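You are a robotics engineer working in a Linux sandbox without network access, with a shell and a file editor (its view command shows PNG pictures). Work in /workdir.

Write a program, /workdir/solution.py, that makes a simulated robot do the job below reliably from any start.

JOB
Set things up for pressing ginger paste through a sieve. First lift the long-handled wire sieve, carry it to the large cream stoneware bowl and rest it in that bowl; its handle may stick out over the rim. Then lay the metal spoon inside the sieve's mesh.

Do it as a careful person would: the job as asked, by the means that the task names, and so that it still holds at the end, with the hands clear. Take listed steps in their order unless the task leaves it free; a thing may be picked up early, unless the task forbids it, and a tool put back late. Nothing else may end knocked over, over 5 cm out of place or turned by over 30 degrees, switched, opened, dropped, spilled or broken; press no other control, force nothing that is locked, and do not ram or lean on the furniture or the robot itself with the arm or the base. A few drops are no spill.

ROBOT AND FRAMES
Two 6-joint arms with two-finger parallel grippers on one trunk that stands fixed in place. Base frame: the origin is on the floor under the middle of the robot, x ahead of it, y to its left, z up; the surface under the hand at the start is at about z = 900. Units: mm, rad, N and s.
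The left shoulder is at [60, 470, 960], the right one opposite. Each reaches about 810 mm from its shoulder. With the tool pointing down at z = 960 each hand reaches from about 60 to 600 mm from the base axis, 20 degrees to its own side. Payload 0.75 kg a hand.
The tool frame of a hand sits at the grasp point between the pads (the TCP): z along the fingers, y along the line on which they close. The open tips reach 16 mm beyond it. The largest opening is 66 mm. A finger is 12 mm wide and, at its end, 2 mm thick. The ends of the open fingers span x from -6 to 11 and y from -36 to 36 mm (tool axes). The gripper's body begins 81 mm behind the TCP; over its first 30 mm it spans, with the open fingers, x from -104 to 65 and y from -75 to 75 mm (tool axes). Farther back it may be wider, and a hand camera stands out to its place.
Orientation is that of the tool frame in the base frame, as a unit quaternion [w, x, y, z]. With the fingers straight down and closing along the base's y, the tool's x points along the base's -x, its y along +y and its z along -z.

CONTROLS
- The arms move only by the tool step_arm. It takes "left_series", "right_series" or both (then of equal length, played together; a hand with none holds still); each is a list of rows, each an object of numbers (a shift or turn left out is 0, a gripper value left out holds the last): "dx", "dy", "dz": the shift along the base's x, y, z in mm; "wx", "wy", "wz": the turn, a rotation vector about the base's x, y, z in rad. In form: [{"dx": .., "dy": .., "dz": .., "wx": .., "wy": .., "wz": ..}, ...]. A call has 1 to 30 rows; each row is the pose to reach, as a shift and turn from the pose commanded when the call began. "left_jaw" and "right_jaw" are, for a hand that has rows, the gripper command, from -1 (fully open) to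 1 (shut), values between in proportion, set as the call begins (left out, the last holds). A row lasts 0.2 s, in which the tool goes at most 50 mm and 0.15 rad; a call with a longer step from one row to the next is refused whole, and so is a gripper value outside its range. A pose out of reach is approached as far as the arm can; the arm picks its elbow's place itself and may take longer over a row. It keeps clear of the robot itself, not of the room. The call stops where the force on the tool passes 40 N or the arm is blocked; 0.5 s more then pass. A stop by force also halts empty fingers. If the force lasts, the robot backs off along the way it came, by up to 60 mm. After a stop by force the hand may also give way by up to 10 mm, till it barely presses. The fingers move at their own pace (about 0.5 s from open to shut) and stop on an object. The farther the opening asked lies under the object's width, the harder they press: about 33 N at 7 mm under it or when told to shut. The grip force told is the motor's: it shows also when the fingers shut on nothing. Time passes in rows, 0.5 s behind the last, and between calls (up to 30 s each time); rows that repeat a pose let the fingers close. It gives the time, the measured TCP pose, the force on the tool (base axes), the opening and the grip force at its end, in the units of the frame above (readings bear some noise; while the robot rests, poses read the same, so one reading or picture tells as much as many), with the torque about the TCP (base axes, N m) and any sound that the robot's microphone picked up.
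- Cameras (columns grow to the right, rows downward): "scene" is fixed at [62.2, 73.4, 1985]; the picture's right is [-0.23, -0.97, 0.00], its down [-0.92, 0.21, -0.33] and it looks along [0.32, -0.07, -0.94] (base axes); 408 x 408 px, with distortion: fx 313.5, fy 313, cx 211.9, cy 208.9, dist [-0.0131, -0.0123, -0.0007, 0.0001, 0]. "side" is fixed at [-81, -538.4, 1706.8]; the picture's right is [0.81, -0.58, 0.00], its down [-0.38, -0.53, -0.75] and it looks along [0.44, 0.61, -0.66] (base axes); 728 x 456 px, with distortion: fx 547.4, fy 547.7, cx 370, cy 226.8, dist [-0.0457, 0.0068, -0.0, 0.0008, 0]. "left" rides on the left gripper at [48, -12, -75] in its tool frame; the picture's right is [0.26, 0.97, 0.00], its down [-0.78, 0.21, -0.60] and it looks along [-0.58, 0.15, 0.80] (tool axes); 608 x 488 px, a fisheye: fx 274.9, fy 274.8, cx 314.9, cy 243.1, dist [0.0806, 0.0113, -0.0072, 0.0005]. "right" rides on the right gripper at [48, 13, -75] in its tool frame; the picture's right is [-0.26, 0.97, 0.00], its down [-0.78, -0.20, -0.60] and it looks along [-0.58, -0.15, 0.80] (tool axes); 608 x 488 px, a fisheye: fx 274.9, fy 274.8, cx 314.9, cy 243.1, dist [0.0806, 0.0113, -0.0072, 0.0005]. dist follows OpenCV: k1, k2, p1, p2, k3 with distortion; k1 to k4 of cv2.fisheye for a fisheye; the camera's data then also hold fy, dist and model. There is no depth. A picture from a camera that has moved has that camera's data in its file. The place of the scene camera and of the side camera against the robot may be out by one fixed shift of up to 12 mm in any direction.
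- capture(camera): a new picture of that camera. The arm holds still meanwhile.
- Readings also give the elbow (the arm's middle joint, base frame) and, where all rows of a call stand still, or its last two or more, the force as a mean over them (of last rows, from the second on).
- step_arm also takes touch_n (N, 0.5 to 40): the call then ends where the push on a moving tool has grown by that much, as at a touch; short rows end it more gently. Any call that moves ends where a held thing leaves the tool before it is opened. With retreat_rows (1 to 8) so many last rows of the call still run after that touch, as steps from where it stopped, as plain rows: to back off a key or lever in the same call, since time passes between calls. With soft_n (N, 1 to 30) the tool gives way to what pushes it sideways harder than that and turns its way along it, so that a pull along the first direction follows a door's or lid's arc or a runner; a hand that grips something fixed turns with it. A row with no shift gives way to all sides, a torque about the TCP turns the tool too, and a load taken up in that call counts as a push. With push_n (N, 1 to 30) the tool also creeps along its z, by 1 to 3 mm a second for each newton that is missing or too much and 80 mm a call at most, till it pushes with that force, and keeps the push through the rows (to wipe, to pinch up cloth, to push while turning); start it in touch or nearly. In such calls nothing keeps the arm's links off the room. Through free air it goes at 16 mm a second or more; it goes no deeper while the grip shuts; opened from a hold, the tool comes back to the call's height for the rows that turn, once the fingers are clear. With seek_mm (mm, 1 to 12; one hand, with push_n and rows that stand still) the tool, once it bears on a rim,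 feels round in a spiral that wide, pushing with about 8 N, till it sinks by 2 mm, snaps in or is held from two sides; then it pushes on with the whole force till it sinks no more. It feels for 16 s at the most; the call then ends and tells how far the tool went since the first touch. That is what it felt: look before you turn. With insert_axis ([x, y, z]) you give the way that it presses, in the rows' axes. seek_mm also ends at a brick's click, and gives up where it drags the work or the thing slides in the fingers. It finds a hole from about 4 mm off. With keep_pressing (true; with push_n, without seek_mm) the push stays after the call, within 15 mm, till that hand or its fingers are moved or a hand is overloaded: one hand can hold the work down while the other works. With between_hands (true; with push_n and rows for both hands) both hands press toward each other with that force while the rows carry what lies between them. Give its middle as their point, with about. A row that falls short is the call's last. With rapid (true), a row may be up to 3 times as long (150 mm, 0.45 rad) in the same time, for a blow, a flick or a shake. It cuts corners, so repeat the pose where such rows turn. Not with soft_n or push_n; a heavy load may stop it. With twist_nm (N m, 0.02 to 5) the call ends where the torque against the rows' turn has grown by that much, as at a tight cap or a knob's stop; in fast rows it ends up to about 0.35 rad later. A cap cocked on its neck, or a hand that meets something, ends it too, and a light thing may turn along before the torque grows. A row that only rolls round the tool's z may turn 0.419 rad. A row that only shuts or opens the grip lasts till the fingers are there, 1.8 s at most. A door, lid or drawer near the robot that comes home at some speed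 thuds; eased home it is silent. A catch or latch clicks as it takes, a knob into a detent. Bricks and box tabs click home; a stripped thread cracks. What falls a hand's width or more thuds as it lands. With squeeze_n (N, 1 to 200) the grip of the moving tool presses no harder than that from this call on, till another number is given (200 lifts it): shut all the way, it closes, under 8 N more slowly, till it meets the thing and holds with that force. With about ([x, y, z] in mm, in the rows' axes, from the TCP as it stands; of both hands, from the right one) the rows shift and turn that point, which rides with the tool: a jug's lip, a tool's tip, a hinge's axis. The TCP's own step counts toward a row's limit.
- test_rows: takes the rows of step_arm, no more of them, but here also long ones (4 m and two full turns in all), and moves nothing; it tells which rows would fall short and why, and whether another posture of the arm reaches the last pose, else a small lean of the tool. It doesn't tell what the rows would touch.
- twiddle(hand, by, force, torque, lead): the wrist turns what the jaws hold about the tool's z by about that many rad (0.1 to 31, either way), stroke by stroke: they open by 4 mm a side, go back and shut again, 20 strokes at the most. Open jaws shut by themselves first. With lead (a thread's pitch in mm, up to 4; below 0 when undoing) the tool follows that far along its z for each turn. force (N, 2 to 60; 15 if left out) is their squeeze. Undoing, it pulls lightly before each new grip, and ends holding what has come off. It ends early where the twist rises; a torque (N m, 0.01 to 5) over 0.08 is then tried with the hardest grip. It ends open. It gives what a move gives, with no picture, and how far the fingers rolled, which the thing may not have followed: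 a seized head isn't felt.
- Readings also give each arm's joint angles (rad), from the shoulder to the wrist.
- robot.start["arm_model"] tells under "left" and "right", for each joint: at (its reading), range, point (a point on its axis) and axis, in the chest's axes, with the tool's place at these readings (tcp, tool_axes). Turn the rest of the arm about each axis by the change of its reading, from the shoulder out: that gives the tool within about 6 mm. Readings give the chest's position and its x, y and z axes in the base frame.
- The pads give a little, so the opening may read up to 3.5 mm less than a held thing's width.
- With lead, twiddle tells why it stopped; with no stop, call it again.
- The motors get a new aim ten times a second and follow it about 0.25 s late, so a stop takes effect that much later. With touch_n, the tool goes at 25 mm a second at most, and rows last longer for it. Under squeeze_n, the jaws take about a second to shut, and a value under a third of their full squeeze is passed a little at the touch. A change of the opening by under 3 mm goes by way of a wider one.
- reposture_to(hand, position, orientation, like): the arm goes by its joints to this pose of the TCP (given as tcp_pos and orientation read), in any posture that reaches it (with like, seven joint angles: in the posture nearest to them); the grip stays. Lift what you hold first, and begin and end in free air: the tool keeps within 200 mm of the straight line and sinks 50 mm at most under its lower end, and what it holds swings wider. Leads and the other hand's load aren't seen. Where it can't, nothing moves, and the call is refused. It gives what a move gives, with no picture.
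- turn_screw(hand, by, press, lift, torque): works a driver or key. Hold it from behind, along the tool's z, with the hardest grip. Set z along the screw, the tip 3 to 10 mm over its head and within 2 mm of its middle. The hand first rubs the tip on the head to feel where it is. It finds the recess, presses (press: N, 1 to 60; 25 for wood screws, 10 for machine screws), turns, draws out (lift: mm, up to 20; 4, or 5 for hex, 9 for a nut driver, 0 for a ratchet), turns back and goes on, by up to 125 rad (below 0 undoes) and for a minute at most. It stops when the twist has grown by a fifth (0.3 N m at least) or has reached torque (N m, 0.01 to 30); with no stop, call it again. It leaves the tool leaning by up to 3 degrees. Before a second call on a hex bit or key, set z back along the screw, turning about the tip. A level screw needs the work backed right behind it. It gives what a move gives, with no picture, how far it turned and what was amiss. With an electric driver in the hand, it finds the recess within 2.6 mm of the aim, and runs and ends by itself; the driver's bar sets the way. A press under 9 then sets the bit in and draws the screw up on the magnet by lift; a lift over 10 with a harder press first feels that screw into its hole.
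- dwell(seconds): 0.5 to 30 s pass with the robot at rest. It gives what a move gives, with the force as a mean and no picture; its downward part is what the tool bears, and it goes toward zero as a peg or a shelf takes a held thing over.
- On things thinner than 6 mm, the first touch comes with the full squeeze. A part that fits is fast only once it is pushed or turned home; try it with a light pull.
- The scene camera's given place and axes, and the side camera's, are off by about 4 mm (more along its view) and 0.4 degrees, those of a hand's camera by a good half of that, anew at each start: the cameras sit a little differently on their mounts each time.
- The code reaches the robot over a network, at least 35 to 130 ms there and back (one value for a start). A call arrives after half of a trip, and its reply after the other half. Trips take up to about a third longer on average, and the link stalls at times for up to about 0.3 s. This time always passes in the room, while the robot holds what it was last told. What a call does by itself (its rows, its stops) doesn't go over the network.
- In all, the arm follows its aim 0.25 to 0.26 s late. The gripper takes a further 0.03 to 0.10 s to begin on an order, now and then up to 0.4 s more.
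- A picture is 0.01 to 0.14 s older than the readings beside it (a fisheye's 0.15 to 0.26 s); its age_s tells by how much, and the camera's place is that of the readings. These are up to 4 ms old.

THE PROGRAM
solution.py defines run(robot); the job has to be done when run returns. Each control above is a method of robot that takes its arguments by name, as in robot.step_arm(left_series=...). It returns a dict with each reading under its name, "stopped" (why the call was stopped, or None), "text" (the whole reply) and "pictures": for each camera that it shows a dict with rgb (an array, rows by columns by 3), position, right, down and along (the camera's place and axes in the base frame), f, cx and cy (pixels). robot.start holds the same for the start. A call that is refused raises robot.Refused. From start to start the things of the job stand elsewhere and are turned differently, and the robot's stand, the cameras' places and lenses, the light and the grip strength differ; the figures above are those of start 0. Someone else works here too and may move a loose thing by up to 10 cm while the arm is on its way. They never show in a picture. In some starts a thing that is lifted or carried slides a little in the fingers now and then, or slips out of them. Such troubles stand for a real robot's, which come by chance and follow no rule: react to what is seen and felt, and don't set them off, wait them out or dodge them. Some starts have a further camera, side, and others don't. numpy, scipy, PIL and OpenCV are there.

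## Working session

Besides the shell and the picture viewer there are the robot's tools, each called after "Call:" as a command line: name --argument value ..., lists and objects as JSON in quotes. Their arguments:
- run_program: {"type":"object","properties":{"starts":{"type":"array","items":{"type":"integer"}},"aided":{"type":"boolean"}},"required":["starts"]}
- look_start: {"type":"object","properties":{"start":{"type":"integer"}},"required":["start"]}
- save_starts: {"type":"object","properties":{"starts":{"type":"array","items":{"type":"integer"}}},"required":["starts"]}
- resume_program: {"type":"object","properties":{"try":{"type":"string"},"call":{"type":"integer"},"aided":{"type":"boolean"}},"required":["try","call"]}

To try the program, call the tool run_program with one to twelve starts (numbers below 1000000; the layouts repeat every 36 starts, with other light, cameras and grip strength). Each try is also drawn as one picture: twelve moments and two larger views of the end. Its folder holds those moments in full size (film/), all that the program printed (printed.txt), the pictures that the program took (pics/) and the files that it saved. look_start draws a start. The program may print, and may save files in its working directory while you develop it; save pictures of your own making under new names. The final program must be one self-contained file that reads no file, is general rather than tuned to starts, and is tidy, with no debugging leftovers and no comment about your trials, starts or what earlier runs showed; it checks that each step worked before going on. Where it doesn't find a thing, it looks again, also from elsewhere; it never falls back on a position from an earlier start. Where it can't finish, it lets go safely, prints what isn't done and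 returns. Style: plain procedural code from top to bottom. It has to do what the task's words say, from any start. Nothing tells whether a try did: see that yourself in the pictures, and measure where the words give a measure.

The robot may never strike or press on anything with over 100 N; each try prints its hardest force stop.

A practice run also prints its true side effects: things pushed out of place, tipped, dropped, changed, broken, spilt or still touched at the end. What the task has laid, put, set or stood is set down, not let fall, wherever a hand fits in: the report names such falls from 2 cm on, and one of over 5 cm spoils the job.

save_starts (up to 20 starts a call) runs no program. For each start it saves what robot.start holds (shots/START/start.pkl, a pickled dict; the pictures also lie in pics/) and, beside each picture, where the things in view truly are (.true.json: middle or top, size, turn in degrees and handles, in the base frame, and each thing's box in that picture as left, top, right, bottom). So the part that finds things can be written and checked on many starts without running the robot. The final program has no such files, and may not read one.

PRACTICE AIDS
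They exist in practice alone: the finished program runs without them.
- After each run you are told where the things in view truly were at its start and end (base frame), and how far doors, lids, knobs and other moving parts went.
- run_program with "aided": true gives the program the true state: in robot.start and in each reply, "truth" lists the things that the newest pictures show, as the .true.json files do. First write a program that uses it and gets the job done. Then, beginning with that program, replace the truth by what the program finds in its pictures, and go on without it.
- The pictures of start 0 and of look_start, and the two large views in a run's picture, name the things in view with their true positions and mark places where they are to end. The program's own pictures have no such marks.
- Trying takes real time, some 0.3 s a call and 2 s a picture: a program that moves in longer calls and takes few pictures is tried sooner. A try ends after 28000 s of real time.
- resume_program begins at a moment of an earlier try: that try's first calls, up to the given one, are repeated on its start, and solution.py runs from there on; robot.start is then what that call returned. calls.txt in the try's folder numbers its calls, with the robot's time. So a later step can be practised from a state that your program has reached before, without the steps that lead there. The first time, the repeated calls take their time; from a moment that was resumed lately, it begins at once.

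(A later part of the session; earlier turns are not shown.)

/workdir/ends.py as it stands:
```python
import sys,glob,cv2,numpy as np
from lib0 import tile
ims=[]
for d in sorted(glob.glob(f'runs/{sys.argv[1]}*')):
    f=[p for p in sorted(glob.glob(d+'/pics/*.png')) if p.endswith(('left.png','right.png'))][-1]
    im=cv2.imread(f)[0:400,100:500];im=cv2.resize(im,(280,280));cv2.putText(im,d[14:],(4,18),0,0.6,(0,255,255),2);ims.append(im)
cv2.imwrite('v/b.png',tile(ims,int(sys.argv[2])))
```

Call:
run_program --starts '[4068,4071,4074,4077,4080,4083,4086,4089,4092,4095,4098,4101]'

```text
start 4068: the program ran to its end; ended at 318 s after 154 calls; force stops 0; side effects: none; picture: runs/071_start4068/film.png
truly, at the start (base frame, mm): sieve middle [339.0, -202.0, 946.0], turned -87.0 degrees; stoneware mixing bowl middle [357.0, 147.0, 962.0], turned -174.0 degrees; spoon middle [587.0, -62.0, 909.0], turned 19.0 degrees; yellow citrus reamer middle [524.0, -337.0, 1030.0], turned -90.0 degrees; juicer cup middle [516.0, -337.0, 961.0], turned -90.0 degrees; batter tub lid middle [423.0, -535.0, 1105.0], turned -90.0 degrees; hand soap pump middle [675.0, -186.0, 1091.0], slid to -0.0 (shut 0.0, open 12.0); gold jar lid middle [644.0, -253.0, 1022.0], turned -70.0 degrees
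truly, at the end (base frame, mm): sieve middle [297.0, 77.0, 991.0], turned -131.0 degrees; stoneware mixing bowl middle [356.0, 146.0, 962.0], turned -171.0 degrees; spoon middle [315.0, 114.0, 984.0], turned 25.0 degrees; batter tub lid middle [423.0, -535.0, 1105.0], turned -90.0 degrees; batter tub middle [423.0, -535.0, 1003.0], turned -90.0 degrees; yellow citrus reamer middle [524.0, -337.0, 1030.0], turned -90.0 degrees; spare tub lid middle [577.0, -709.0, 1107.0], turned -90.0 degrees; juicer cup middle [516.0, -337.0, 961.0], turned -90.0 degrees
truly, parts that move: hand soap pump slides from 0 (shut) to 12 (open) mm: -0 at the start, -0 to -0 on the way, -0 at the end; front lid clip turns from 0 (shut) to 110 (open) degrees: 0 at the start, 0 to 0 on the way, 0 at the end; left lid clip turns from 0 (shut) to 110 (open) degrees: 0 at the start, 0 to 0 on the way, 0 at the end; back lid clip turns from 0 (shut) to 110 (open) degrees: 0 at the start, 0 to 0 on the way, 0 at the end
Done: the sieve rests in the bowl and the spoon lies in its mesh.

start 4071: the program ran to its end; ended at 278 s after 147 calls; force stops 0; side effects: sieve was let fall 2 cm into its place; picture: runs/071_start4071/film.png
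truly, at the start (base frame, mm): sieve middle [450.0, -30.0, 946.0], turned -90.0 degrees; stoneware mixing bowl middle [450.0, 309.0, 962.0], turned -83.0 degrees; spoon middle [630.0, 70.0, 909.0], turned 0.0 degrees; batter tub lid middle [523.0, -335.0, 1105.0], turned -90.0 degrees; batter tub middle [523.0, -335.0, 1003.0], turned -90.0 degrees; spare tub lid middle [677.0, -509.0, 1107.0], turned -90.0 degrees; spare tub middle [677.0, -512.0, 1004.0], turned -90.0 degrees
truly, at the end (base frame, mm): sieve middle [398.0, 383.0, 990.0], turned 126.0 degrees; stoneware mixing bowl middle [450.0, 310.0, 962.0], turned -84.0 degrees; spoon middle [417.0, 363.0, 986.0], turned -41.0 degrees; batter tub lid middle [523.0, -335.0, 1105.0], turned -90.0 degrees; batter tub middle [523.0, -335.0, 1003.0], turned -90.0 degrees; spare tub lid middle [677.0, -509.0, 1107.0], turned -90.0 degrees
truly, parts that move: hand soap pump slides from 0 (shut) to 12 (open) mm: -0 at the start, -0 to -0 on the way, -0 at the end; front lid clip turns from 0 (shut) to 110 (open) degrees: 0 at the start, 0 to 0 on the way, 0 at the end; left lid clip turns from 0 (shut) to 110 (open) degrees: 0 at the start, 0 to 0 on the way, 0 at the end
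Done: the sieve rests in the bowl and the spoon lies in its mesh.

start 4074: the program ran to its end; ended at 201 s after 113 calls; force stops 0; side effects: none; picture: runs/071_start4074/film.png
truly, at the start (base frame, mm): sieve middle [400.0, -280.0, 946.0], turned -90.0 degrees; stoneware mixing bowl middle [450.0, 20.0, 962.0], turned -90.0 degrees; spoon middle [647.0, -118.0, 909.0], turned 85.0 degrees; yellow citrus reamer middle [574.0, -387.0, 1030.0], turned -90.0 degrees; batter tub lid middle [473.0, -585.0, 1105.0], turned -90.0 degrees; juicer cup middle [566.0, -386.0, 961.0], turned -90.0 degrees
truly, at the end (base frame, mm): sieve middle [363.0, -5.0, 991.0], turned -165.0 degrees; stoneware mixing bowl middle [450.0, 20.0, 962.0], turned -90.0 degrees; spoon middle [392.0, 8.0, 986.0], turned 28.0 degrees; batter tub lid middle [473.0, -585.0, 1105.0], turned -90.0 degrees; batter tub middle [473.0, -585.0, 1003.0], turned -90.0 degrees; yellow citrus reamer middle [574.0, -387.0, 1030.0], turned -90.0 degrees; juicer cup middle [566.0, -386.0, 961.0], turned -90.0 degrees
truly, parts that move: hand soap pump slides from 0 (shut) to 12 (open) mm: -0 at the start, -0 to -0 on the way, -0 at the end; front lid clip turns from 0 (shut) to 110 (open) degrees: 0 at the start, 0 to 0 on the way, 0 at the end; left lid clip turns from 0 (shut) to 110 (open) degrees: 0 at the start, 0 to 0 on the way, 0 at the end; back lid clip turns from 0 (shut) to 110 (open) degrees: 0 at the start, 0 to 0 on the way, 0 at the end
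Done: the sieve rests in the bowl and the spoon lies in its mesh.

start 4077: the program ran to its end; ended at 209 s after 113 calls; force stops 0; side effects: none; picture: runs/071_start4077/film.png
truly, at the start (base frame, mm): sieve middle [350.0, -280.0, 946.0], turned -90.0 degrees; stoneware mixing bowl middle [400.0, 20.0, 962.0], turned -90.0 degrees; spoon middle [588.0, -164.0, 909.0], turned 179.0 degrees; yellow citrus reamer middle [524.0, -387.0, 1030.0], turned -90.0 degrees; batter tub lid middle [423.0, -585.0, 1105.0], turned -90.0 degrees; juicer cup middle [516.0, -387.0, 961.0], turned -90.0 degrees; batter tub middle [423.0, -585.0, 1003.0], turned -90.0 degrees; gold jar lid middle [644.0, -303.0, 1022.0], turned -70.0 degrees; hand soap pump middle [675.0, -236.0, 1091.0], slid to -0.0 (shut 0.0, open 12.0); ginger paste jar middle [644.0, -303.0, 962.0], turned -70.0 degrees; steel milk jug middle [619.0, -436.0, 947.0], turned -150.0 degrees
truly, at the end (base frame, mm): sieve middle [314.0, -2.0, 990.0], turned -168.0 degrees; stoneware mixing bowl middle [399.0, 21.0, 962.0], turned -94.0 degrees; spoon middle [384.0, 61.0, 970.0], turned -84.0 degrees; batter tub lid middle [423.0, -585.0, 1105.0], turned -90.0 degrees; batter tub middle [423.0, -585.0, 1003.0], turned -90.0 degrees; yellow citrus reamer middle [524.0, -387.0, 1030.0], turned -90.0 degrees; juicer cup middle [516.0, -387.0, 961.0], turned -90.0 degrees; spare tub lid middle [577.0, -759.0, 1107.0], turned -90.0 degrees
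truly, parts that move: hand soap pump slides from 0 (shut) to 12 (open) mm: -0 at the start, -0 to -0 on the way, -0 at the end; front lid clip turns from 0 (shut) to 110 (open) degrees: 0 at the start, 0 to 0 on the way, 0 at the end; left lid clip turns from 0 (shut) to 110 (open) degrees: 0 at the start, 0 to 0 on the way, 0 at the end
Done: the sieve rests in the bowl and the spoon lies in its mesh.

start 4080: the program ran to its end; ended at 466 s after 249 calls; force stops 1, the hardest at 40 N; side effects: sieve was let fall 2 cm into its place; picture: runs/071_start4080/film.png
truly, at the start (base frame, mm): sieve middle [350.0, -230.0, 946.0], turned -90.0 degrees; stoneware mixing bowl middle [380.0, 134.0, 962.0], turned 94.0 degrees; spoon middle [605.0, -70.0, 909.0], turned -169.0 degrees; yellow citrus reamer middle [524.0, -337.0, 1030.0], turned -90.0 degrees; batter tub lid middle [423.0, -535.0, 1105.0], turned -90.0 degrees; juicer cup middle [516.0, -336.0, 961.0], turned -90.0 degrees; batter tub middle [423.0, -535.0, 1003.0], turned -90.0 degrees; gold jar lid middle [644.0, -253.0, 1022.0], turned -70.0 degrees; hand soap pump middle [675.0, -186.0, 1091.0], slid to -0.0 (shut 0.0, open 12.0)
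truly, at the end (base frame, mm): sieve middle [315.0, 75.0, 990.0], turned -137.0 degrees; stoneware mixing bowl middle [378.0, 138.0, 962.0], turned 97.0 degrees; spoon middle [333.0, 100.0, 985.0], turned 33.0 degrees; batter tub lid middle [423.0, -535.0, 1105.0], turned -90.0 degrees; batter tub middle [423.0, -535.0, 1003.0], turned -90.0 degrees; yellow citrus reamer middle [524.0, -337.0, 1030.0], turned -90.0 degrees; spare tub lid middle [577.0, -709.0, 1107.0], turned -90.0 degrees; juicer cup middle [516.0, -336.0, 961.0], turned -90.0 degrees
truly, parts that move: hand soap pump slides from 0 (shut) to 12 (open) mm: -0 at the start, -0 to -0 on the way, -0 at the end; front lid clip turns from 0 (shut) to 110 (open) degrees: 0 at the start, 0 to 0 on the way, 0 at the end; left lid clip turns from 0 (shut) to 110 (open) degrees: 0 at the start, 0 to 0 on the way, 0 at the end
Done: the sieve rests in the bowl and the spoon lies in its mesh.

start 4083: the program ran to its end; ended at 416 s after 205 calls; force stops 1, the hardest at 40 N; side effects: spoon was dropped, not set down; spoon was let fall 5 cm into its place; picture: runs/071_start4083/film.png
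truly, at the start (base frame, mm): sieve middle [400.0, -180.0, 946.0], turned -90.0 degrees; stoneware mixing bowl middle [408.0, 153.0, 962.0], turned 91.0 degrees; spoon middle [646.0, 28.0, 909.0], turned 155.0 degrees; batter tub lid middle [473.0, -485.0, 1105.0], turned -90.0 degrees; batter tub middle [473.0, -485.0, 1003.0], turned -90.0 degrees; yellow citrus reamer middle [574.0, -287.0, 1030.0], turned -90.0 degrees; spare tub lid middle [627.0, -659.0, 1107.0], turned -90.0 degrees; juicer cup middle [566.0, -286.0, 961.0], turned -90.0 degrees; spare tub middle [627.0, -662.0, 1004.0], turned -90.0 degrees
truly, at the end (base frame, mm): sieve middle [345.0, 86.0, 990.0], turned -134.0 degrees; stoneware mixing bowl middle [406.0, 152.0, 962.0], turned 93.0 degrees; spoon middle [434.0, -81.0, 909.0], turned -78.0 degrees; batter tub lid middle [473.0, -485.0, 1105.0], turned -90.0 degrees; batter tub middle [473.0, -485.0, 1003.0], turned -90.0 degrees; spare tub lid middle [627.0, -659.0, 1107.0], turned -90.0 degrees; yellow citrus reamer middle [574.0, -287.0, 1030.0], turned -90.0 degrees
truly, parts that move: hand soap pump slides from 0 (shut) to 12 (open) mm: -0 at the start, -0 to -0 on the way, -0 at the end; front lid clip turns from 0 (shut) to 110 (open) degrees: 0 at the start, 0 to 0 on the way, 0 at the end; left lid clip turns from 0 (shut) to 110 (open) degrees: 0 at the start, 0 to 0 on the way, 0 at the end
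Done: the sieve rests in the bowl and the spoon lies in its mesh.

start 4086: the program ran to its end; ended at 277 s after 142 calls; force stops 0; side effects: none; picture: runs/071_start4086/film.png
truly, at the start (base frame, mm): sieve middle [400.0, -180.0, 946.0], turned -90.0 degrees; stoneware mixing bowl middle [421.0, 150.0, 962.0], turned 88.0 degrees; spoon middle [580.0, -80.0, 909.0], turned 0.0 degrees; batter tub lid middle [473.0, -485.0, 1105.0], turned -90.0 degrees; yellow citrus reamer middle [574.0, -287.0, 1030.0], turned -90.0 degrees; juicer cup middle [566.0, -286.0, 961.0], turned -90.0 degrees; batter tub middle [473.0, -485.0, 1003.0], turned -90.0 degrees; gold jar lid middle [694.0, -203.0, 1022.0], turned -70.0 degrees
truly, at the end (base frame, mm): sieve middle [364.0, 80.0, 991.0], turned -130.0 degrees; stoneware mixing bowl middle [421.0, 149.0, 962.0], turned 90.0 degrees; spoon middle [377.0, 107.0, 985.0], turned 42.0 degrees; batter tub lid middle [473.0, -485.0, 1105.0], turned -90.0 degrees; batter tub middle [473.0, -485.0, 1003.0], turned -90.0 degrees; spare tub lid middle [627.0, -659.0, 1107.0], turned -90.0 degrees; yellow citrus reamer middle [574.0, -287.0, 1030.0], turned -90.0 degrees
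truly, parts that move: hand soap pump slides from 0 (shut) to 12 (open) mm: -0 at the start, -0 to -0 on the way, -0 at the end; front lid clip turns from 0 (shut) to 110 (open) degrees: 0 at the start, 0 to 0 on the way, 0 at the end; left lid clip turns from 0 (shut) to 110 (open) degrees: 0 at the start, 0 to 0 on the way, 0 at the end
Done: the sieve rests in the bowl and the spoon lies in its mesh.

start 4089: the program ran to its end; ended at 370 s after 194 calls; force stops 0; side effects: none; picture: runs/071_start4089/film.png
truly, at the start (base frame, mm): sieve middle [350.0, -280.0, 946.0], turned -90.0 degrees; stoneware mixing bowl middle [400.0, 20.0, 962.0], turned -90.0 degrees; spoon middle [577.0, -157.0, 909.0], turned 173.0 degrees; yellow citrus reamer middle [524.0, -387.0, 1030.0], turned -90.0 degrees; batter tub lid middle [423.0, -585.0, 1105.0], turned -90.0 degrees; juicer cup middle [516.0, -387.0, 961.0], turned -90.0 degrees; batter tub middle [423.0, -585.0, 1003.0], turned -90.0 degrees; gold jar lid middle [644.0, -303.0, 1022.0], turned -70.0 degrees; hand soap pump middle [675.0, -236.0, 1091.0], slid to -0.0 (shut 0.0, open 12.0)
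truly, at the end (base frame, mm): sieve middle [315.0, -2.0, 990.0], turned -168.0 degrees; stoneware mixing bowl middle [400.0, 20.0, 962.0], turned -90.0 degrees; spoon middle [396.0, 60.0, 969.0], turned -91.0 degrees; batter tub lid middle [423.0, -585.0, 1105.0], turned -90.0 degrees; batter tub middle [423.0, -585.0, 1003.0], turned -90.0 degrees; yellow citrus reamer middle [524.0, -387.0, 1030.0], turned -90.0 degrees; juicer cup middle [516.0, -387.0, 961.0], turned -90.0 degrees; spare tub lid middle [577.0, -759.0, 1107.0], turned -90.0 degrees
truly, parts that move: hand soap pump slides from 0 (shut) to 12 (open) mm: -0 at the start, -0 to -0 on the way, -0 at the end; front lid clip turns from 0 (shut) to 110 (open) degrees: 0 at the start, 0 to 0 on the way, 0 at the end; left lid clip turns from 0 (shut) to 110 (open) degrees: 0 at the start, 0 to 0 on the way, 0 at the end
Done: the sieve rests in the bowl and the spoon lies in its mesh.

start 4092: the program ran to its end; ended at 396 s after 198 calls; force stops 0; side effects: none; picture: runs/071_start4092/film.png
truly, at the start (base frame, mm): sieve middle [350.0, -130.0, 946.0], turned -90.0 degrees; stoneware mixing bowl middle [400.0, 170.0, 962.0], turned -90.0 degrees; spoon middle [516.0, -69.0, 909.0], turned 60.0 degrees; batter tub lid middle [423.0, -435.0, 1105.0], turned -90.0 degrees; batter tub middle [423.0, -435.0, 1003.0], turned -90.0 degrees; spare tub lid middle [577.0, -609.0, 1107.0], turned -90.0 degrees; spare tub middle [577.0, -612.0, 1004.0], turned -90.0 degrees; yellow citrus reamer middle [524.0, -237.0, 1030.0], turned -90.0 degrees; juicer cup middle [516.0, -236.0, 961.0], turned -90.0 degrees; steel milk jug middle [619.0, -286.0, 947.0], turned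 -150.0 degrees
truly, at the end (base frame, mm): sieve middle [353.0, 246.0, 990.0], turned 126.0 degrees; stoneware mixing bowl middle [400.0, 171.0, 962.0], turned -91.0 degrees; spoon middle [356.0, 204.0, 983.0], turned -20.0 degrees; batter tub lid middle [423.0, -435.0, 1105.0], turned -90.0 degrees; batter tub middle [423.0, -435.0, 1003.0], turned -90.0 degrees; spare tub lid middle [577.0, -609.0, 1107.0], turned -90.0 degrees; spare tub middle [577.0, -612.0, 1004.0], turned -90.0 degrees; yellow citrus reamer middle [524.0, -237.0, 1030.0], turned -90.0 degrees
truly, parts that move: hand soap pump slides from 0 (shut) to 12 (open) mm: -0 at the start, -0 to -0 on the way, -0 at the end; front lid clip turns from 0 (shut) to 110 (open) degrees: 0 at the start, 0 to 0 on the way, 0 at the end; left lid clip turns from 0 (shut) to 110 (open) degrees: 0 at the start, 0 to 0 on the way, 0 at the end
Done: the sieve rests in the bowl and the spoon lies in its mesh.

start 4095: the program ran to its end; ended at 300 s after 162 calls; force stops 0; side effects: none; picture: runs/071_start4095/film.png
truly, at the start (base frame, mm): sieve middle [350.0, -230.0, 946.0], turned -90.0 degrees; stoneware mixing bowl middle [400.0, 70.0, 962.0], turned -90.0 degrees; spoon middle [568.0, -80.0, 909.0], turned 87.0 degrees; yellow citrus reamer middle [524.0, -337.0, 1030.0], turned -90.0 degrees; juicer cup middle [516.0, -336.0, 961.0], turned -90.0 degrees; batter tub lid middle [423.0, -535.0, 1105.0], turned -90.0 degrees; gold jar lid middle [644.0, -253.0, 1022.0], turned -70.0 degrees; hand soap pump middle [675.0, -186.0, 1091.0], slid to -0.0 (shut 0.0, open 12.0); batter tub middle [423.0, -535.0, 1003.0], turned -90.0 degrees; ginger paste jar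 middle [644.0, -253.0, 962.0], turned -70.0 degrees
truly, at the end (base frame, mm): sieve middle [328.0, 45.0, 987.0], turned -153.0 degrees; stoneware mixing bowl middle [397.0, 69.0, 962.0], turned -86.0 degrees; spoon middle [400.0, 39.0, 975.0], turned 108.0 degrees; batter tub lid middle [423.0, -535.0, 1105.0], turned -90.0 degrees; batter tub middle [423.0, -535.0, 1003.0], turned -90.0 degrees; yellow citrus reamer middle [524.0, -337.0, 1030.0], turned -90.0 degrees; spare tub lid middle [577.0, -709.0, 1107.0], turned -90.0 degrees; juicer cup middle [516.0, -336.0, 961.0], turned -90.0 degrees
truly, parts that move: hand soap pump slides from 0 (shut) to 12 (open) mm: -0 at the start, -0 to -0 on the way, -0 at the end; front lid clip turns from 0 (shut) to 110 (open) degrees: 0 at the start, 0 to 0 on the way, 0 at the end
Done: the sieve rests in the bowl and the spoon lies in its mesh.

start 4098: the program ran to its end; ended at 341 s after 163 calls; force stops 0; side effects: none; picture: runs/071_start4098/film.png
truly, at the start (base frame, mm): sieve middle [350.0, -280.0, 946.0], turned -90.0 degrees; stoneware mixing bowl middle [353.0, 84.0, 962.0], turned -1.0 degrees; spoon middle [531.0, -207.0, 909.0], turned 104.0 degrees; yellow citrus reamer middle [524.0, -387.0, 1030.0], turned -90.0 degrees; batter tub lid middle [423.0, -585.0, 1105.0], turned -90.0 degrees; juicer cup middle [516.0, -387.0, 961.0], turned -90.0 degrees; batter tub middle [423.0, -585.0, 1003.0], turned -90.0 degrees; gold jar lid middle [644.0, -303.0, 1022.0], turned -70.0 degrees; hand soap pump middle [675.0, -236.0, 1091.0], slid to -0.0 (shut 0.0, open 12.0); ginger paste jar middle [644.0, -303.0, 962.0], turned -70.0 degrees
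truly, at the end (base frame, mm): sieve middle [272.0, 45.0, 990.0], turned -156.0 degrees; stoneware mixing bowl middle [353.0, 84.0, 962.0], turned -1.0 degrees; spoon middle [318.0, 119.0, 974.0], turned -59.0 degrees; batter tub lid middle [423.0, -585.0, 1105.0], turned -90.0 degrees; batter tub middle [423.0, -585.0, 1003.0], turned -90.0 degrees; yellow citrus reamer middle [524.0, -387.0, 1030.0], turned -90.0 degrees; juicer cup middle [516.0, -387.0, 961.0], turned -90.0 degrees; spare tub lid middle [577.0, -759.0, 1107.0], turned -90.0 degrees
truly, parts that move: hand soap pump slides from 0 (shut) to 12 (open) mm: -0 at the start, -0 to -0 on the way, -0 at the end; front lid clip turns from 0 (shut) to 110 (open) degrees: 0 at the start, 0 to 0 on the way, 0 at the end; left lid clip turns from 0 (shut) to 110 (open) degrees: 0 at the start, 0 to 0 on the way, 0 at the end
Done: the sieve rests in the bowl and the spoon lies in its mesh.

start 4101: the program ran to its end; ended at 261 s after 132 calls; force stops 0; side effects: none; picture: runs/071_start4101/film.png
truly, at the start (base frame, mm): sieve middle [350.0, -230.0, 946.0], turned -90.0 degrees; stoneware mixing bowl middle [364.0, 175.0, 962.0], turned 180.0 degrees; spoon middle [541.0, -101.0, 909.0], turned -135.0 degrees; yellow citrus reamer middle [524.0, -337.0, 1030.0], turned -90.0 degrees; juicer cup middle [516.0, -337.0, 961.0], turned -90.0 degrees; batter tub lid middle [423.0, -535.0, 1105.0], turned -90.0 degrees; hand soap pump middle [675.0, -186.0, 1091.0], slid to -0.0 (shut 0.0, open 12.0); gold jar lid middle [644.0, -253.0, 1022.0], turned -70.0 degrees; batter tub middle [423.0, -535.0, 1003.0], turned -90.0 degrees; ginger paste jar middle [644.0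, -253.0, 962.0], turned -70.0 degrees
truly, at the end (base frame, mm): sieve middle [305.0, 105.0, 991.0], turned -130.0 degrees; stoneware mixing bowl middle [364.0, 174.0, 962.0], turned -179.0 degrees; spoon middle [316.0, 137.0, 985.0], turned 36.0 degrees; batter tub lid middle [423.0, -535.0, 1105.0], turned -90.0 degrees; batter tub middle [423.0, -535.0, 1003.0], turned -90.0 degrees; yellow citrus reamer middle [524.0, -337.0, 1030.0], turned -90.0 degrees; spare tub lid middle [577.0, -709.0, 1107.0], turned -90.0 degrees; juicer cup middle [516.0, -337.0, 961.0], turned -90.0 degrees; spare tub middle [577.0, -712.0, 1004.0], turned -90.0 degrees
truly, parts that move: hand soap pump slides from 0 (shut) to 12 (open) mm: -0 at the start, -0 to -0 on the way, -0 at the end; front lid clip turns from 0 (shut) to 110 (open) degrees: 0 at the start, 0 to 0 on the way, 0 at the end; left lid clip turns from 0 (shut) to 110 (open) degrees: 0 at the start, 0 to 0 on the way, 0 at the end
Done: the sieve rests in the bowl and the spoon lies in its mesh.
```

```bash
cd /workdir && python ends.py 071 4 && ls runs/071_start4083 runs/071_start4083/pics | head -80 && cat runs/071_start4083/printed.txt && cmp solution.py v/sol_clean_071.py && wc solution.py
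```

```text
runs/071_start4083:
calls.txt
film
film.png
pics
printed.txt
solution.py

runs/071_start4083/pics:
000_left.json
000_left.png
000_right.json
000_right.png
000_scene.json
000_scene.png
000_side.json
000_side.png
006_scene.json
006_scene.png
007_side.json
007_side.png
008_right.json
008_right.png
009_left.json
009_left.png
013_scene.json
013_scene.png
014_side.json
014_side.png
015_right.json
015_right.png
019_right.json
019_right.png
025_right.json
025_right.png
040_scene.json
040_scene.png
041_side.json
041_side.png
058_scene.json
058_scene.png
059_side.json
059_side.png
060_right.json
060_right.png
061_left.json
061_left.png
065_right.json
065_right.png
070_right.json
070_right.png
075_right.json
075_right.png
108_scene.json
108_scene.png
109_side.json
109_side.png
110_right.json
110_right.png
111_left.json
111_left.png
115_right.json
115_right.png
119_right.json
119_right.png
141_scene.json
141_scene.png
142_side.json
142_side.png
143_right.json
143_right.png
144_left.json
144_left.png
149_right.json
149_right.png
153_right.json
153_right.png
180_scene.json
180_scene.png
181_side.json
Done: the sieve rests in the bowl and the spoon lies in its mesh.
 1224  8079 59373 solution.py
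```

View /workdir/runs/071_start4083/film.png

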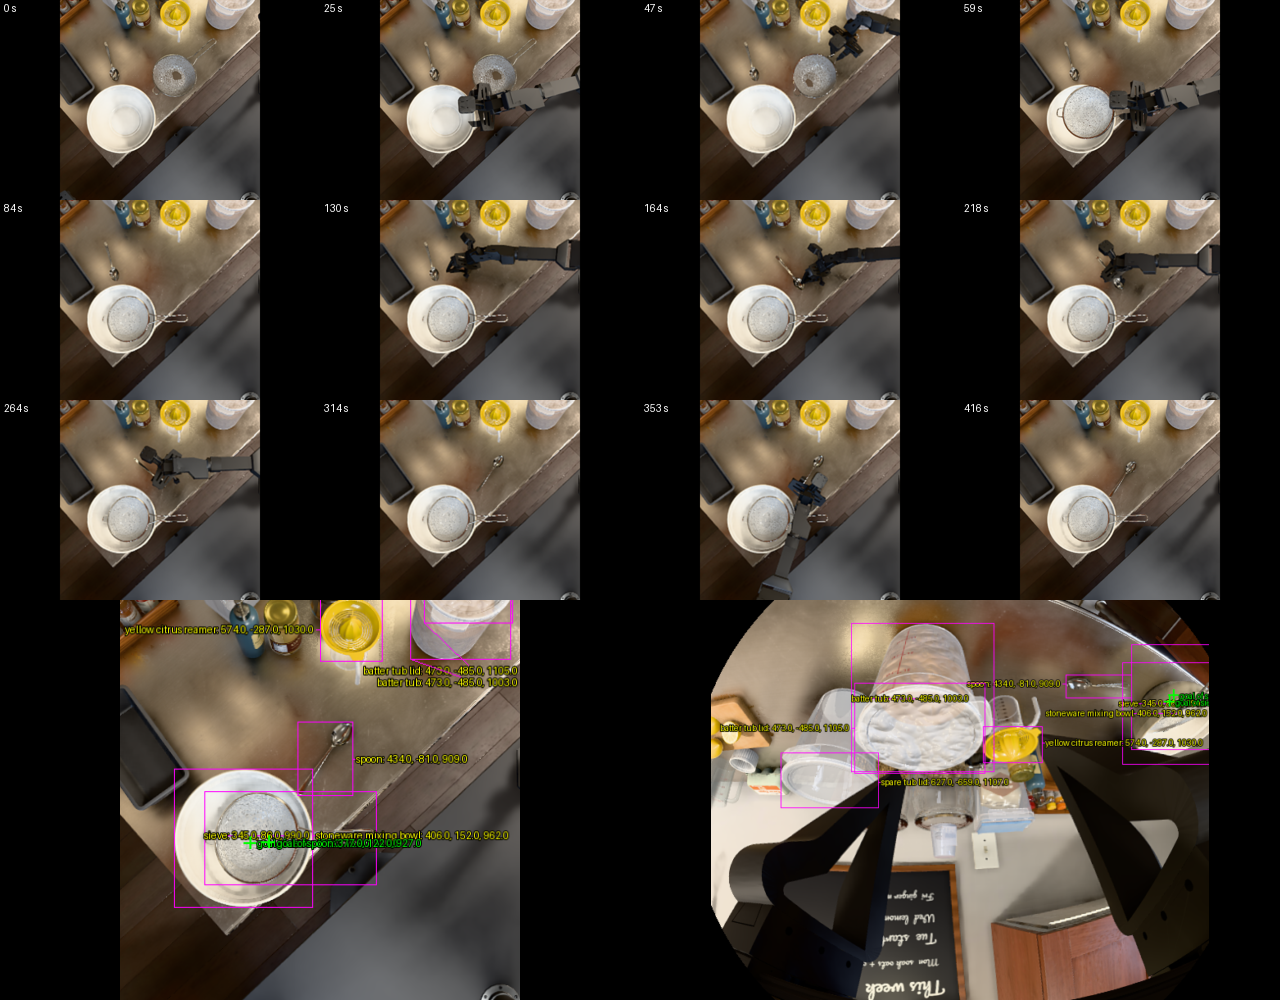

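View /workdir/v/b.png

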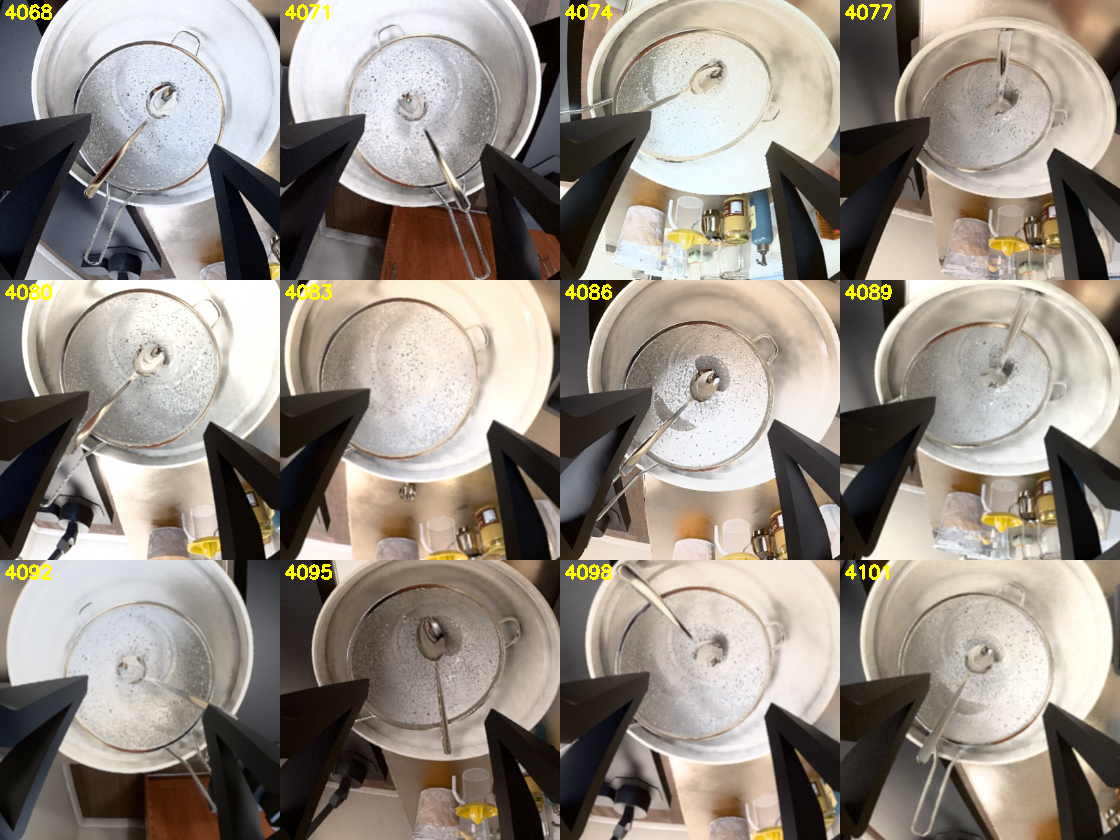

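```bash
cd /workdir && cut -c1-150 runs/071_start4083/calls.txt | sed -n 135,260p; ls runs/071_start4083/pics | grep png | tail -30; cat src/4_act.py
```

```text
135 283.1 s step_arm
136 284.2 s step_arm
137 289.1 s step_arm
138 290.0 s step_arm
139 291.0 s step_arm
140 292.0 s step_arm
141 292.9 s step_arm
142 293.9 s step_arm
143 295.9 s step_arm
144 298.0 s step_arm
145 300.0 s step_arm
146 301.6 s step_arm
147 303.3 s step_arm
148 305.3 s step_arm
149 306.5 s step_arm
150 310.0 s step_arm
151 313.6 s step_arm
152 313.7 s capture
153 313.8 s capture
154 315.9 s capture
155 316.1 s capture
156 332.4 s step_arm
157 333.6 s step_arm
158 334.6 s step_arm
159 334.6 s capture
160 334.7 s capture
161 335.2 s capture
162 340.8 s step_arm
163 342.2 s step_arm
164 342.2 s capture
165 345.7 s step_arm
166 347.1 s step_arm
167 348.5 s step_arm
168 350.7 s step_arm
169 351.9 s step_arm
170 352.8 s step_arm
171 352.9 s capture
172 355.8 s step_arm
173 356.8 s step_arm
174 359.6 s step_arm
175 360.7 s step_arm
176 361.7 s step_arm
177 361.8 s capture
178 364.2 s step_arm
179 365.3 s step_arm
180 367.3 s step_arm
181 369.3 s step_arm
182 371.4 s step_arm
183 373.6 s step_arm
184 375.0 s step_arm
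185 376.4 s step_arm
186 377.5 s step_arm
187 379.6 s step_arm
188 380.5 s step_arm
189 385.7 s step_arm
190 387.0 s step_arm
191 388.6 s step_arm
192 390.4 s step_arm
193 392.3 s step_arm
194 393.9 s step_arm
195 397.1 s step_arm
196 397.1 s capture
197 397.2 s capture
198 399.2 s capture
199 399.4 s capture
200 408.9 s step_arm
201 409.9 s step_arm
202 410.8 s step_arm
203 410.9 s capture
204 412.7 s step_arm
205 415.5 s step_arm
065_right.png
070_right.png
075_right.png
108_scene.png
109_side.png
110_right.png
111_left.png
115_right.png
119_right.png
141_scene.png
142_side.png
143_right.png
144_left.png
149_right.png
153_right.png
180_scene.png
181_side.png
182_right.png
183_left.png
188_scene.png
189_side.png
190_left.png
193_left.png
201_left.png
207_left.png
228_scene.png
229_side.png
230_right.png
231_left.png
235_left.png


# Looking

def picture(job, name):
    view = dict(job["robot"].capture(camera=name)["pictures"][name], weight=1.0)
    mask = np.pad(np.ones(np.subtract(view["rgb"].shape[:2], 2), np.uint8), 1)
    if name in HANDS:
        mask &= past_fingers(view, hand_pose(job, name), opening(job, name))
    return dict(view, field=feature_field(view["rgb"], mask))


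def room_views(job):
    return [picture(job, name) for name in job["robot"].start["pictures"] if name not in HANDS]


def seek(job, finder, views, least):
    """The pose that the finder gives; where the views don't show the thing, the hands look from elsewhere."""
    pose, score = finder(views)
    for y, pitch in ((250, 20), (100, 35)):
        for hand, side in zip(HANDS, (-1, 1)):
            if score < least:
                glide(job, hand, np.array([350, side * y, 1200, -40 * side, pitch, 0.0]))
                pose, score = finder([picture(job, hand)])
                park(job, hand)
    return pose if score >= least else None


def as_glimpsed(job, name, pose):
    """The pose from the room's cameras, turned the way that a hand has just seen the thing at that place."""
    seen = job["glimpse"].pop(name, None)
    if pose is not None and seen is not None and apart(pose, seen) < 50:
        pose[3] = seen[3]
    return pose


def beside(views, job, *names):
    """The views with the named things blanked out."""
    outlines = {"bowl": [np.r_[ring(136), ring(80, z=-125)]],
                "sieve": [np.r_[ring(94), ring(50, z=-70)], grid([-112, 244], [-18, 18], [0])]}
    for name in names:
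        for outline in outlines[name]:
            views = without(views, placed(job[name], outline))
    return views


def survey(job):
    """Park the hands and find bowl, sieve and clutter; gives the room's views with these blanked, or None."""
    for hand in HANDS:
        park(job, hand)
    fixed = room_views(job)
    job["bowl"] = seek(job, find_bowl, fixed, 0.55)
    if job["bowl"] is None:
        return None
    inside = find_sieve_in_bowl(fixed, job["bowl"])
    sieve = seek(job, lambda views: max(inside, find_sieve(beside(views, job, "bowl")), key=lambda fit: fit[1]), fixed, 0.32)
    job["sieve"] = as_glimpsed(job, "sieve", sieve)
    if job["sieve"] is None:
        return None
    if job["ground"] is None:
        ground = np.array([job["bowl"], *chain(job["sieve"], grid([-60, 150], *[[0]] * 5))])[:, :2]
        job["ground"] = np.maximum(ground, [min(job["bowl"][0], job["sieve"][0]) - 5, -np.inf])
    marks = np.r_[shifted(BOWL_RIM, job["bowl"]), shifted(SIEVE_WIRE, job["sieve"])]
    views = beside(fixed + [aligned(picture(job, hand), marks) for hand in HANDS], job, "bowl", "sieve")
    job["clutter"] = np.zeros((0, 3))
    for name in CLUTTER:
        pose, score = find_clutter(views, name, job["ground"][:3])
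        if score > 0.3:
            solid = placed(pose, CLUTTER[name][2])
            job["clutter"], views = np.r_[job["clutter"], solid], without(views, solid)
    return views[:len(fixed)]


def sight(job, hand, name, swing, anchor=(0, 0)):
    """Where the hand's camera sees the thing, near where it is thought to be; None if it isn't there.

    The pose fits best at the anchor, a point of the thing; its yaw may differ by swing degrees from what was thought.
    """
    view, pose = picture(job, hand), job[name]
    lying = name == "sieve" and not in_bowl(job)
    if name == "bowl":
        guesses = [(bowl_outline(view["position"] - pose[:3]), pose, 6)]
    elif name == "spoon":
        ways = [chain(pose, [0, 0, 0, turn, 0, 0]) for turn in ((0, 180) if swing else (0,))]
        guesses = [(spoon_outline(placed(invert(way), view["position"][None])[0]), way, 2) for way in ways]
    elif lying:
        guesses = [(SIEVE, pose * [1, 1, 0, 1, 0, 0] + way, 5) for way in SIEVE_STANCES if abs(way[4] - pose[4]) < 20]
    else:
        guesses = [(SIEVE, pose, 6)]
    nods = (-4, 0, 4) if name == "sieve" and swing > 12 else (0,)
    seen, score = max((find_near(view, *guess, swing, nods) for guess in guesses), key=lambda fit: fit[1])
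    turned = swing and abs(wrap(seen[3] - pose[3])) > 20
    job["glimpse"] = {name: seen} if turned and score > (0.33 if name == "spoon" else 0.25) else {}
    if turned or score < 0.2:
        return None
    if lying:
        stance = SIEVE_STANCES[np.digitize((seen[4] + pose[4]) / 2, [-15, -29])]
        pose = stance + [0, 0, 0, seen[3], 0, np.clip(seen[5], -5, 5)]
    elif name == "sieve":
        pose = np.r_[pose[:3], seen[3], pose[4:]]
    at = [*anchor, 0, 0, 0, 0]
    return pose + (chain(seen, at) - chain(pose, at)) * [1, 1, 0, 0, 0, 0]


def first_swing(job, name):
    """The swing for a first look; after setbacks, the room's cameras may have taken an edge for the sieve's handle."""
    return {"bowl": 0, "spoon": 32, "sieve": 180 if sum(job["setbacks"].values()) % 3 else 16}[name]


def locate_spoon(job, views):
    """The spoon on the counter; a weak likeness doesn't count where a hand has twice looked for it in vain."""
    def finder(views):
        pose, score = find_spoon(views, job["ground"][:3])
        vain = [place for place in job["mirages"] if (apart(job["mirages"], place) < 30).sum() > 1]
        if score > 0.33 or not vain:
            return pose, score
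        for place in vain:
            views = without(views, placed(place, ring(100, 30)))
        return find_spoon(views, job["ground"][:3])
    return as_glimpsed(job, "spoon", seek(job, finder, views, 0.2))


def spoon_in_mesh(job):
    """Look into the sieve from above, and if the spoon doesn't show, from another side."""
    tree = surroundings(job, "sieve")
    for hand, pose in overlooks(job, tree):
        travel(job, hand, pose, tree)
        view = picture(job, hand)
        park(job, hand)
        sieve, score = find_near(view, SIEVE, job["sieve"], 6, 16)
        if score > 0.2 and find_spoon_in_sieve(view, sieve)[1] > 0.3:
            return True
    return False


def in_bowl(job):
    return apart(job["sieve"], job["bowl"]) < 45


def shift_all(job, name, seen):
    """Bring the places from the room's cameras into line with where a hand sees one of the things."""
    shift = (seen - job[name]) * [1, 1, 0, 0, 0, 0]
    for key in ("bowl", "sieve", "spoon", "via"):
        if job[key] is not None:
            job[key] = job[key] + shift
    job["clutter"], job[name] = job["clutter"] + shift[:3], seen


def bowl_marks(job):
    return [find_bowl([view]) for view in room_views(job)]


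def follow_bowl(job, name):
    """Shift the goal of the named thing as far as the room's cameras have seen the bowl move; True if it has."""
    marks = bowl_marks(job)
    score, old, new = max(((min(a[1], b[1]), a[0], b[0]) for a, b in zip(job["marks"], marks)), key=lambda mark: mark[0])
    if score < 0.45 or apart(old, new) < 16:
        return False
    job["marks"] = marks
    for key in ("bowl", "sieve") if name == "spoon" else ("bowl",):
        job[key] = job[key] + (new - old) * [1, 1, 0, 0, 0, 0]
    return True


# Handling

def holds(job, hand):
    """A spoon gripped on its edge is too thin to show in the opening, but empty fingers don't reach their full force."""
    width, force = opening(job, hand), job["reading"][hand + "_grasp_force"]
    job["full force"] = max(job["full force"], force)
    return width < 42 and (width > 0.8 or force > 0.85 * job["full force"])


def inspect_goal(job, hand, name, grip):
    """Look at where the thing is to go with the hand still empty; gives the pose seen, or None."""
    target, tree = TARGET[name], surroundings(job, "sieve")
    goal = chain(plan_rest(job, name, hand, carried(name, grip))[1], carried(name, grip))
    if not travel(job, hand, lookout(hand, goal, job[target], tree), tree):
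        return None
    job["marks"] = bowl_marks(job)
    seen = sight(job, hand, target, first_swing(job, target))
    if seen is None or apart(seen, job[target]) > 45:
        return None
    shift_all(job, target, seen)
    return seen


def approach(job, hand, name, grip):
    """Bring the hand close to the thing, correcting its place on the way; False if it isn't found there."""
    tree = surroundings(job, "sieve")
    middle = chain(job[name], [50 if name == "sieve" else 20, 0, 0, 0, 0, 0])
    marks = placed(job[name], SPOON_SOLID[[1, 4, 7]]) if name == "spoon" else None
    upright = chain(grip, [0, 0, 0, 90 * np.sign(grip[5]) * pinching(name, grip), 0, 0])
    if not travel(job, hand, lookout(hand, chain(job[name], upright), middle, tree, marks), tree):
        return False
    seen = sight(job, hand, name, first_swing(job, name), grip[:2])
    if seen is None or apart(seen, job[name]) > 45:
        job["mirages"] += [job[name]] if name == "spoon" else []
        return False
    shift_all(job, name, seen)
    set_jaws(job, hand, 54 if name == "sieve" or pinching(name, grip) else 42, rows=2)
    for _ in range(2):
        tree = obstacles(job, name)
        if not travel(job, hand, threshold(hand, chain(job[name], grip), tree), tree):
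            return False
        seen = sight(job, hand, name, 12 if by_handle(name, grip) else 0, grip[:2])
        change = np.inf if seen is None else apart(chain(seen, grip), chain(job[name], grip))
        if change > 32:
            return False
        shift_all(job, name, seen)
        if change < 10:
            break
    return True


def hanging(pose):
    """How far the hand must rise from this pose for the sieve to lean on it, with the mesh still on the counter."""
    return COUNTER + 75 + 117 * np.sin(np.radians(LEANING - pose[4])) - pose[2]


def grip_handle(job, hand, grip):
    """Raise the handle in a light grip, so that it turns till its end bears on the hand, and only then grip hard.

    A handle that lies too shallow slips out; with one too deep, the fingertips meet the bowl before the sieve does.
    """
    goal = chain(job["sieve"], grip)
    rise = hanging(goal) + 6
    for narrowest, widest in ((21.1, 23), (20.7, 23.1), (16, 23.5)):
        if not settle(job, hand, goal, 10):
            break
        set_jaws(job, hand, 0, squeeze=12)
        goal = np.r_[hand_pose(job, hand)[:3], goal[3:]]
        deeper = np.clip(6 * (opening(job, hand) - 22.1), -7, 8) if opening(job, hand) > 16 else 8
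        if narrowest < opening(job, hand) < widest:
            settle(job, hand, raised(goal, rise), 10)
            set_jaws(job, hand, 0)
            if 16 < opening(job, hand) < 24:
                return True
            set_jaws(job, hand, 0, squeeze=5)
            settle(job, hand, goal, 8)
        set_jaws(job, hand, 54)
        goal = chain(goal, [0, 0, -deeper, 0, 0, 0])
    return False


def grip_spoon(job, hand, grip):
    """Shut the fingers in two stages, with their tips kept on the counter."""
    start, pinch = chain(job["spoon"], grip), pinching("spoon", grip)
    if pinch:
        set_jaws(job, hand, 20)
    if not touch_down(job, hand, start, 12) or hand_pose(job, hand)[2] < start[2] - 28:
        return False
    for _ in range(2 * pinch):  # the lower finger slides under the rim of the head, at the full stretch of the arm
        under = np.r_[chain(job["spoon"], HEAD)[:2], hand_pose(job, hand)[2:]]
        slide(job, hand, under, push_n=2, insert_axis=[0, 0, -1])
    shut = all(bear_down(job, hand, **{hand + "_jaw": 1 - width / 33}) for width in (10 if pinch else 16, 0))
    if pinch:
        slide(job, hand, raised(start, 20))
    return shut


def pick_up(job, hand, name, grip):
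    """Shut the hand on the thing and lift it a little; True if it is held."""
    if name == "spoon":
        shut = grip_spoon(job, hand, grip)
    elif by_handle(name, grip):
        shut = grip_handle(job, hand, grip)
    else:
        shut = settle(job, hand, chain(job["sieve"], grip), 10) and set_jaws(job, hand, 0) and opening(job, hand) < 12
    if not (shut and holds(job, hand)):
        return False
    lift(job, hand, 15 if pinching(name, grip) else 35)
    return holds(job, hand)


def carry(job, hand, name, grip, goal):
    if pinching(name, grip):  # too weak a hold for a way through the air
        return glide(job, hand, raised(goal, -12), 12) and holds(job, hand)
    return travel(job, hand, goal, obstacles(job, name), load_of(name, grip)) and holds(job, hand)


def let_go(job, hand, name, grip):
    """Ease the grip so that the thing settles, then open and draw the hand off."""
    set_jaws(job, hand, 0, squeeze=2)
    set_jaws(job, hand, 46 if name == "sieve" else min(opening(job, hand) + 22, 66))
    if pinching(name, grip):
        slide(job, hand, chain(hand_pose(job, hand), [0, 0, 25, 0, 0, 0]))
    lift(job, hand, 70)


def set_aside(job, hand, name, grip, place):
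    """Set the held thing down on the counter."""
    goal = set_down_pose(name, grip, place)
    height = hanging(goal) if by_handle(name, grip) else 0
    for _ in range(2):
        if holds(job, hand) and not carry(job, hand, name, grip, raised(goal, height + 28)):
            lift(job, hand, 30)
        else:
            break
    if holds(job, hand) and by_handle(name, grip):
        settle(job, hand, raised(goal, height - 12), 10)
        set_jaws(job, hand, 0, squeeze=5)
        settle(job, hand, goal, 8)
    elif holds(job, hand):
        touch_down(job, hand, goal, 14)
    let_go(job, hand, name, grip)


def lay_in(job, hand, name, grip):
    """Carry the held thing over its goal and lower it in; False if it didn't get there."""
    for _ in range(4):
        felt = carried(name, grip, opening(job, hand))
        cost, rest = plan_rest(job, name, hand, felt)
        goal = chain(rest, felt)
        if cost > 150 or not carry(job, hand, name, grip, raised(goal, 135 if name == "sieve" else 75)):
            return False
        slid = abs(carried(name, grip, opening(job, hand))[2] - felt[2]) > 3
        if follow_bowl(job, name) or slid:
            continue
        if name == "spoon":  # hanging head down, it touches early and has to turn in an eased grip
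            return (touch_down(job, hand, goal, 40, -6) and set_jaws(job, hand, 0, squeeze=4)
                    and sink(job, hand, goal[2] + 8))
        return (settle(job, hand, raised(goal, 20), 12) and set_jaws(job, hand, 0, squeeze=9)
                and touch_down(job, hand, goal, 20))
    return False


def move(job, name):
    """One go at the thing: to its goal, or to a place where it can be gripped better."""
    cost, hand, grip, job["via"] = plan_move(job, name)
    if cost > 100:
        return
    aim = inspect_goal(job, hand, name, grip) if job["via"] is None else job[TARGET[name]]
    if aim is None or not approach(job, hand, name, grip):
        job["setbacks"][hand, name] += 1
        return
    home, held = job[name], pick_up(job, hand, name, grip)
    if held and job["via"] is not None:
        set_aside(job, hand, name, grip, job["via"])
        job["setbacks"].clear()
        return
    if held:
        job["carried"] = name
        shift_all(job, TARGET[name], aim)
    if held and lay_in(job, hand, name, grip):
        let_go(job, hand, name, grip)
    else:
        job["setbacks"][hand, name] += 1
        set_aside(job, hand, name, grip, home)


def run(robot):
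    job = {"robot": robot, "reading": robot.start, "ground": None, "via": None, "carried": None,
           "full force": 0.0, "mirages": [], "glimpse": {}, "setbacks": Counter()}
    trouble = "it did not work out in sixteen goes"
    for _ in range(16):
        views = survey(job)
        if views is None:
            trouble = "the bowl or the sieve is nowhere to be seen"
            break
        if in_bowl(job):
            if job["carried"] == "spoon" and spoon_in_mesh(job):
                print("Done: the sieve rests in the bowl and the spoon lies in its mesh.")
                return
            job["spoon"] = locate_spoon(job, views)
            if job["spoon"] is None:
                trouble = "the spoon is nowhere to be seen"
                break
        else:
            pose, score = find_spoon(views, job["ground"][:3])
            job["spoon"] = pose if score > 0.2 else None
        if job["spoon"] is not None:
            job["ground"] = np.r_[job["ground"], job["spoon"][None, :2]][:4]
        move(job, "spoon" if in_bowl(job) else "sieve")
    for hand in HANDS:
        park(job, hand)
    placed_sieve = views is not None and in_bowl(job)
    print("Not done:", "the spoon is not in the sieve;" if placed_sieve else "sieve and spoon are not in place;", trouble)
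```

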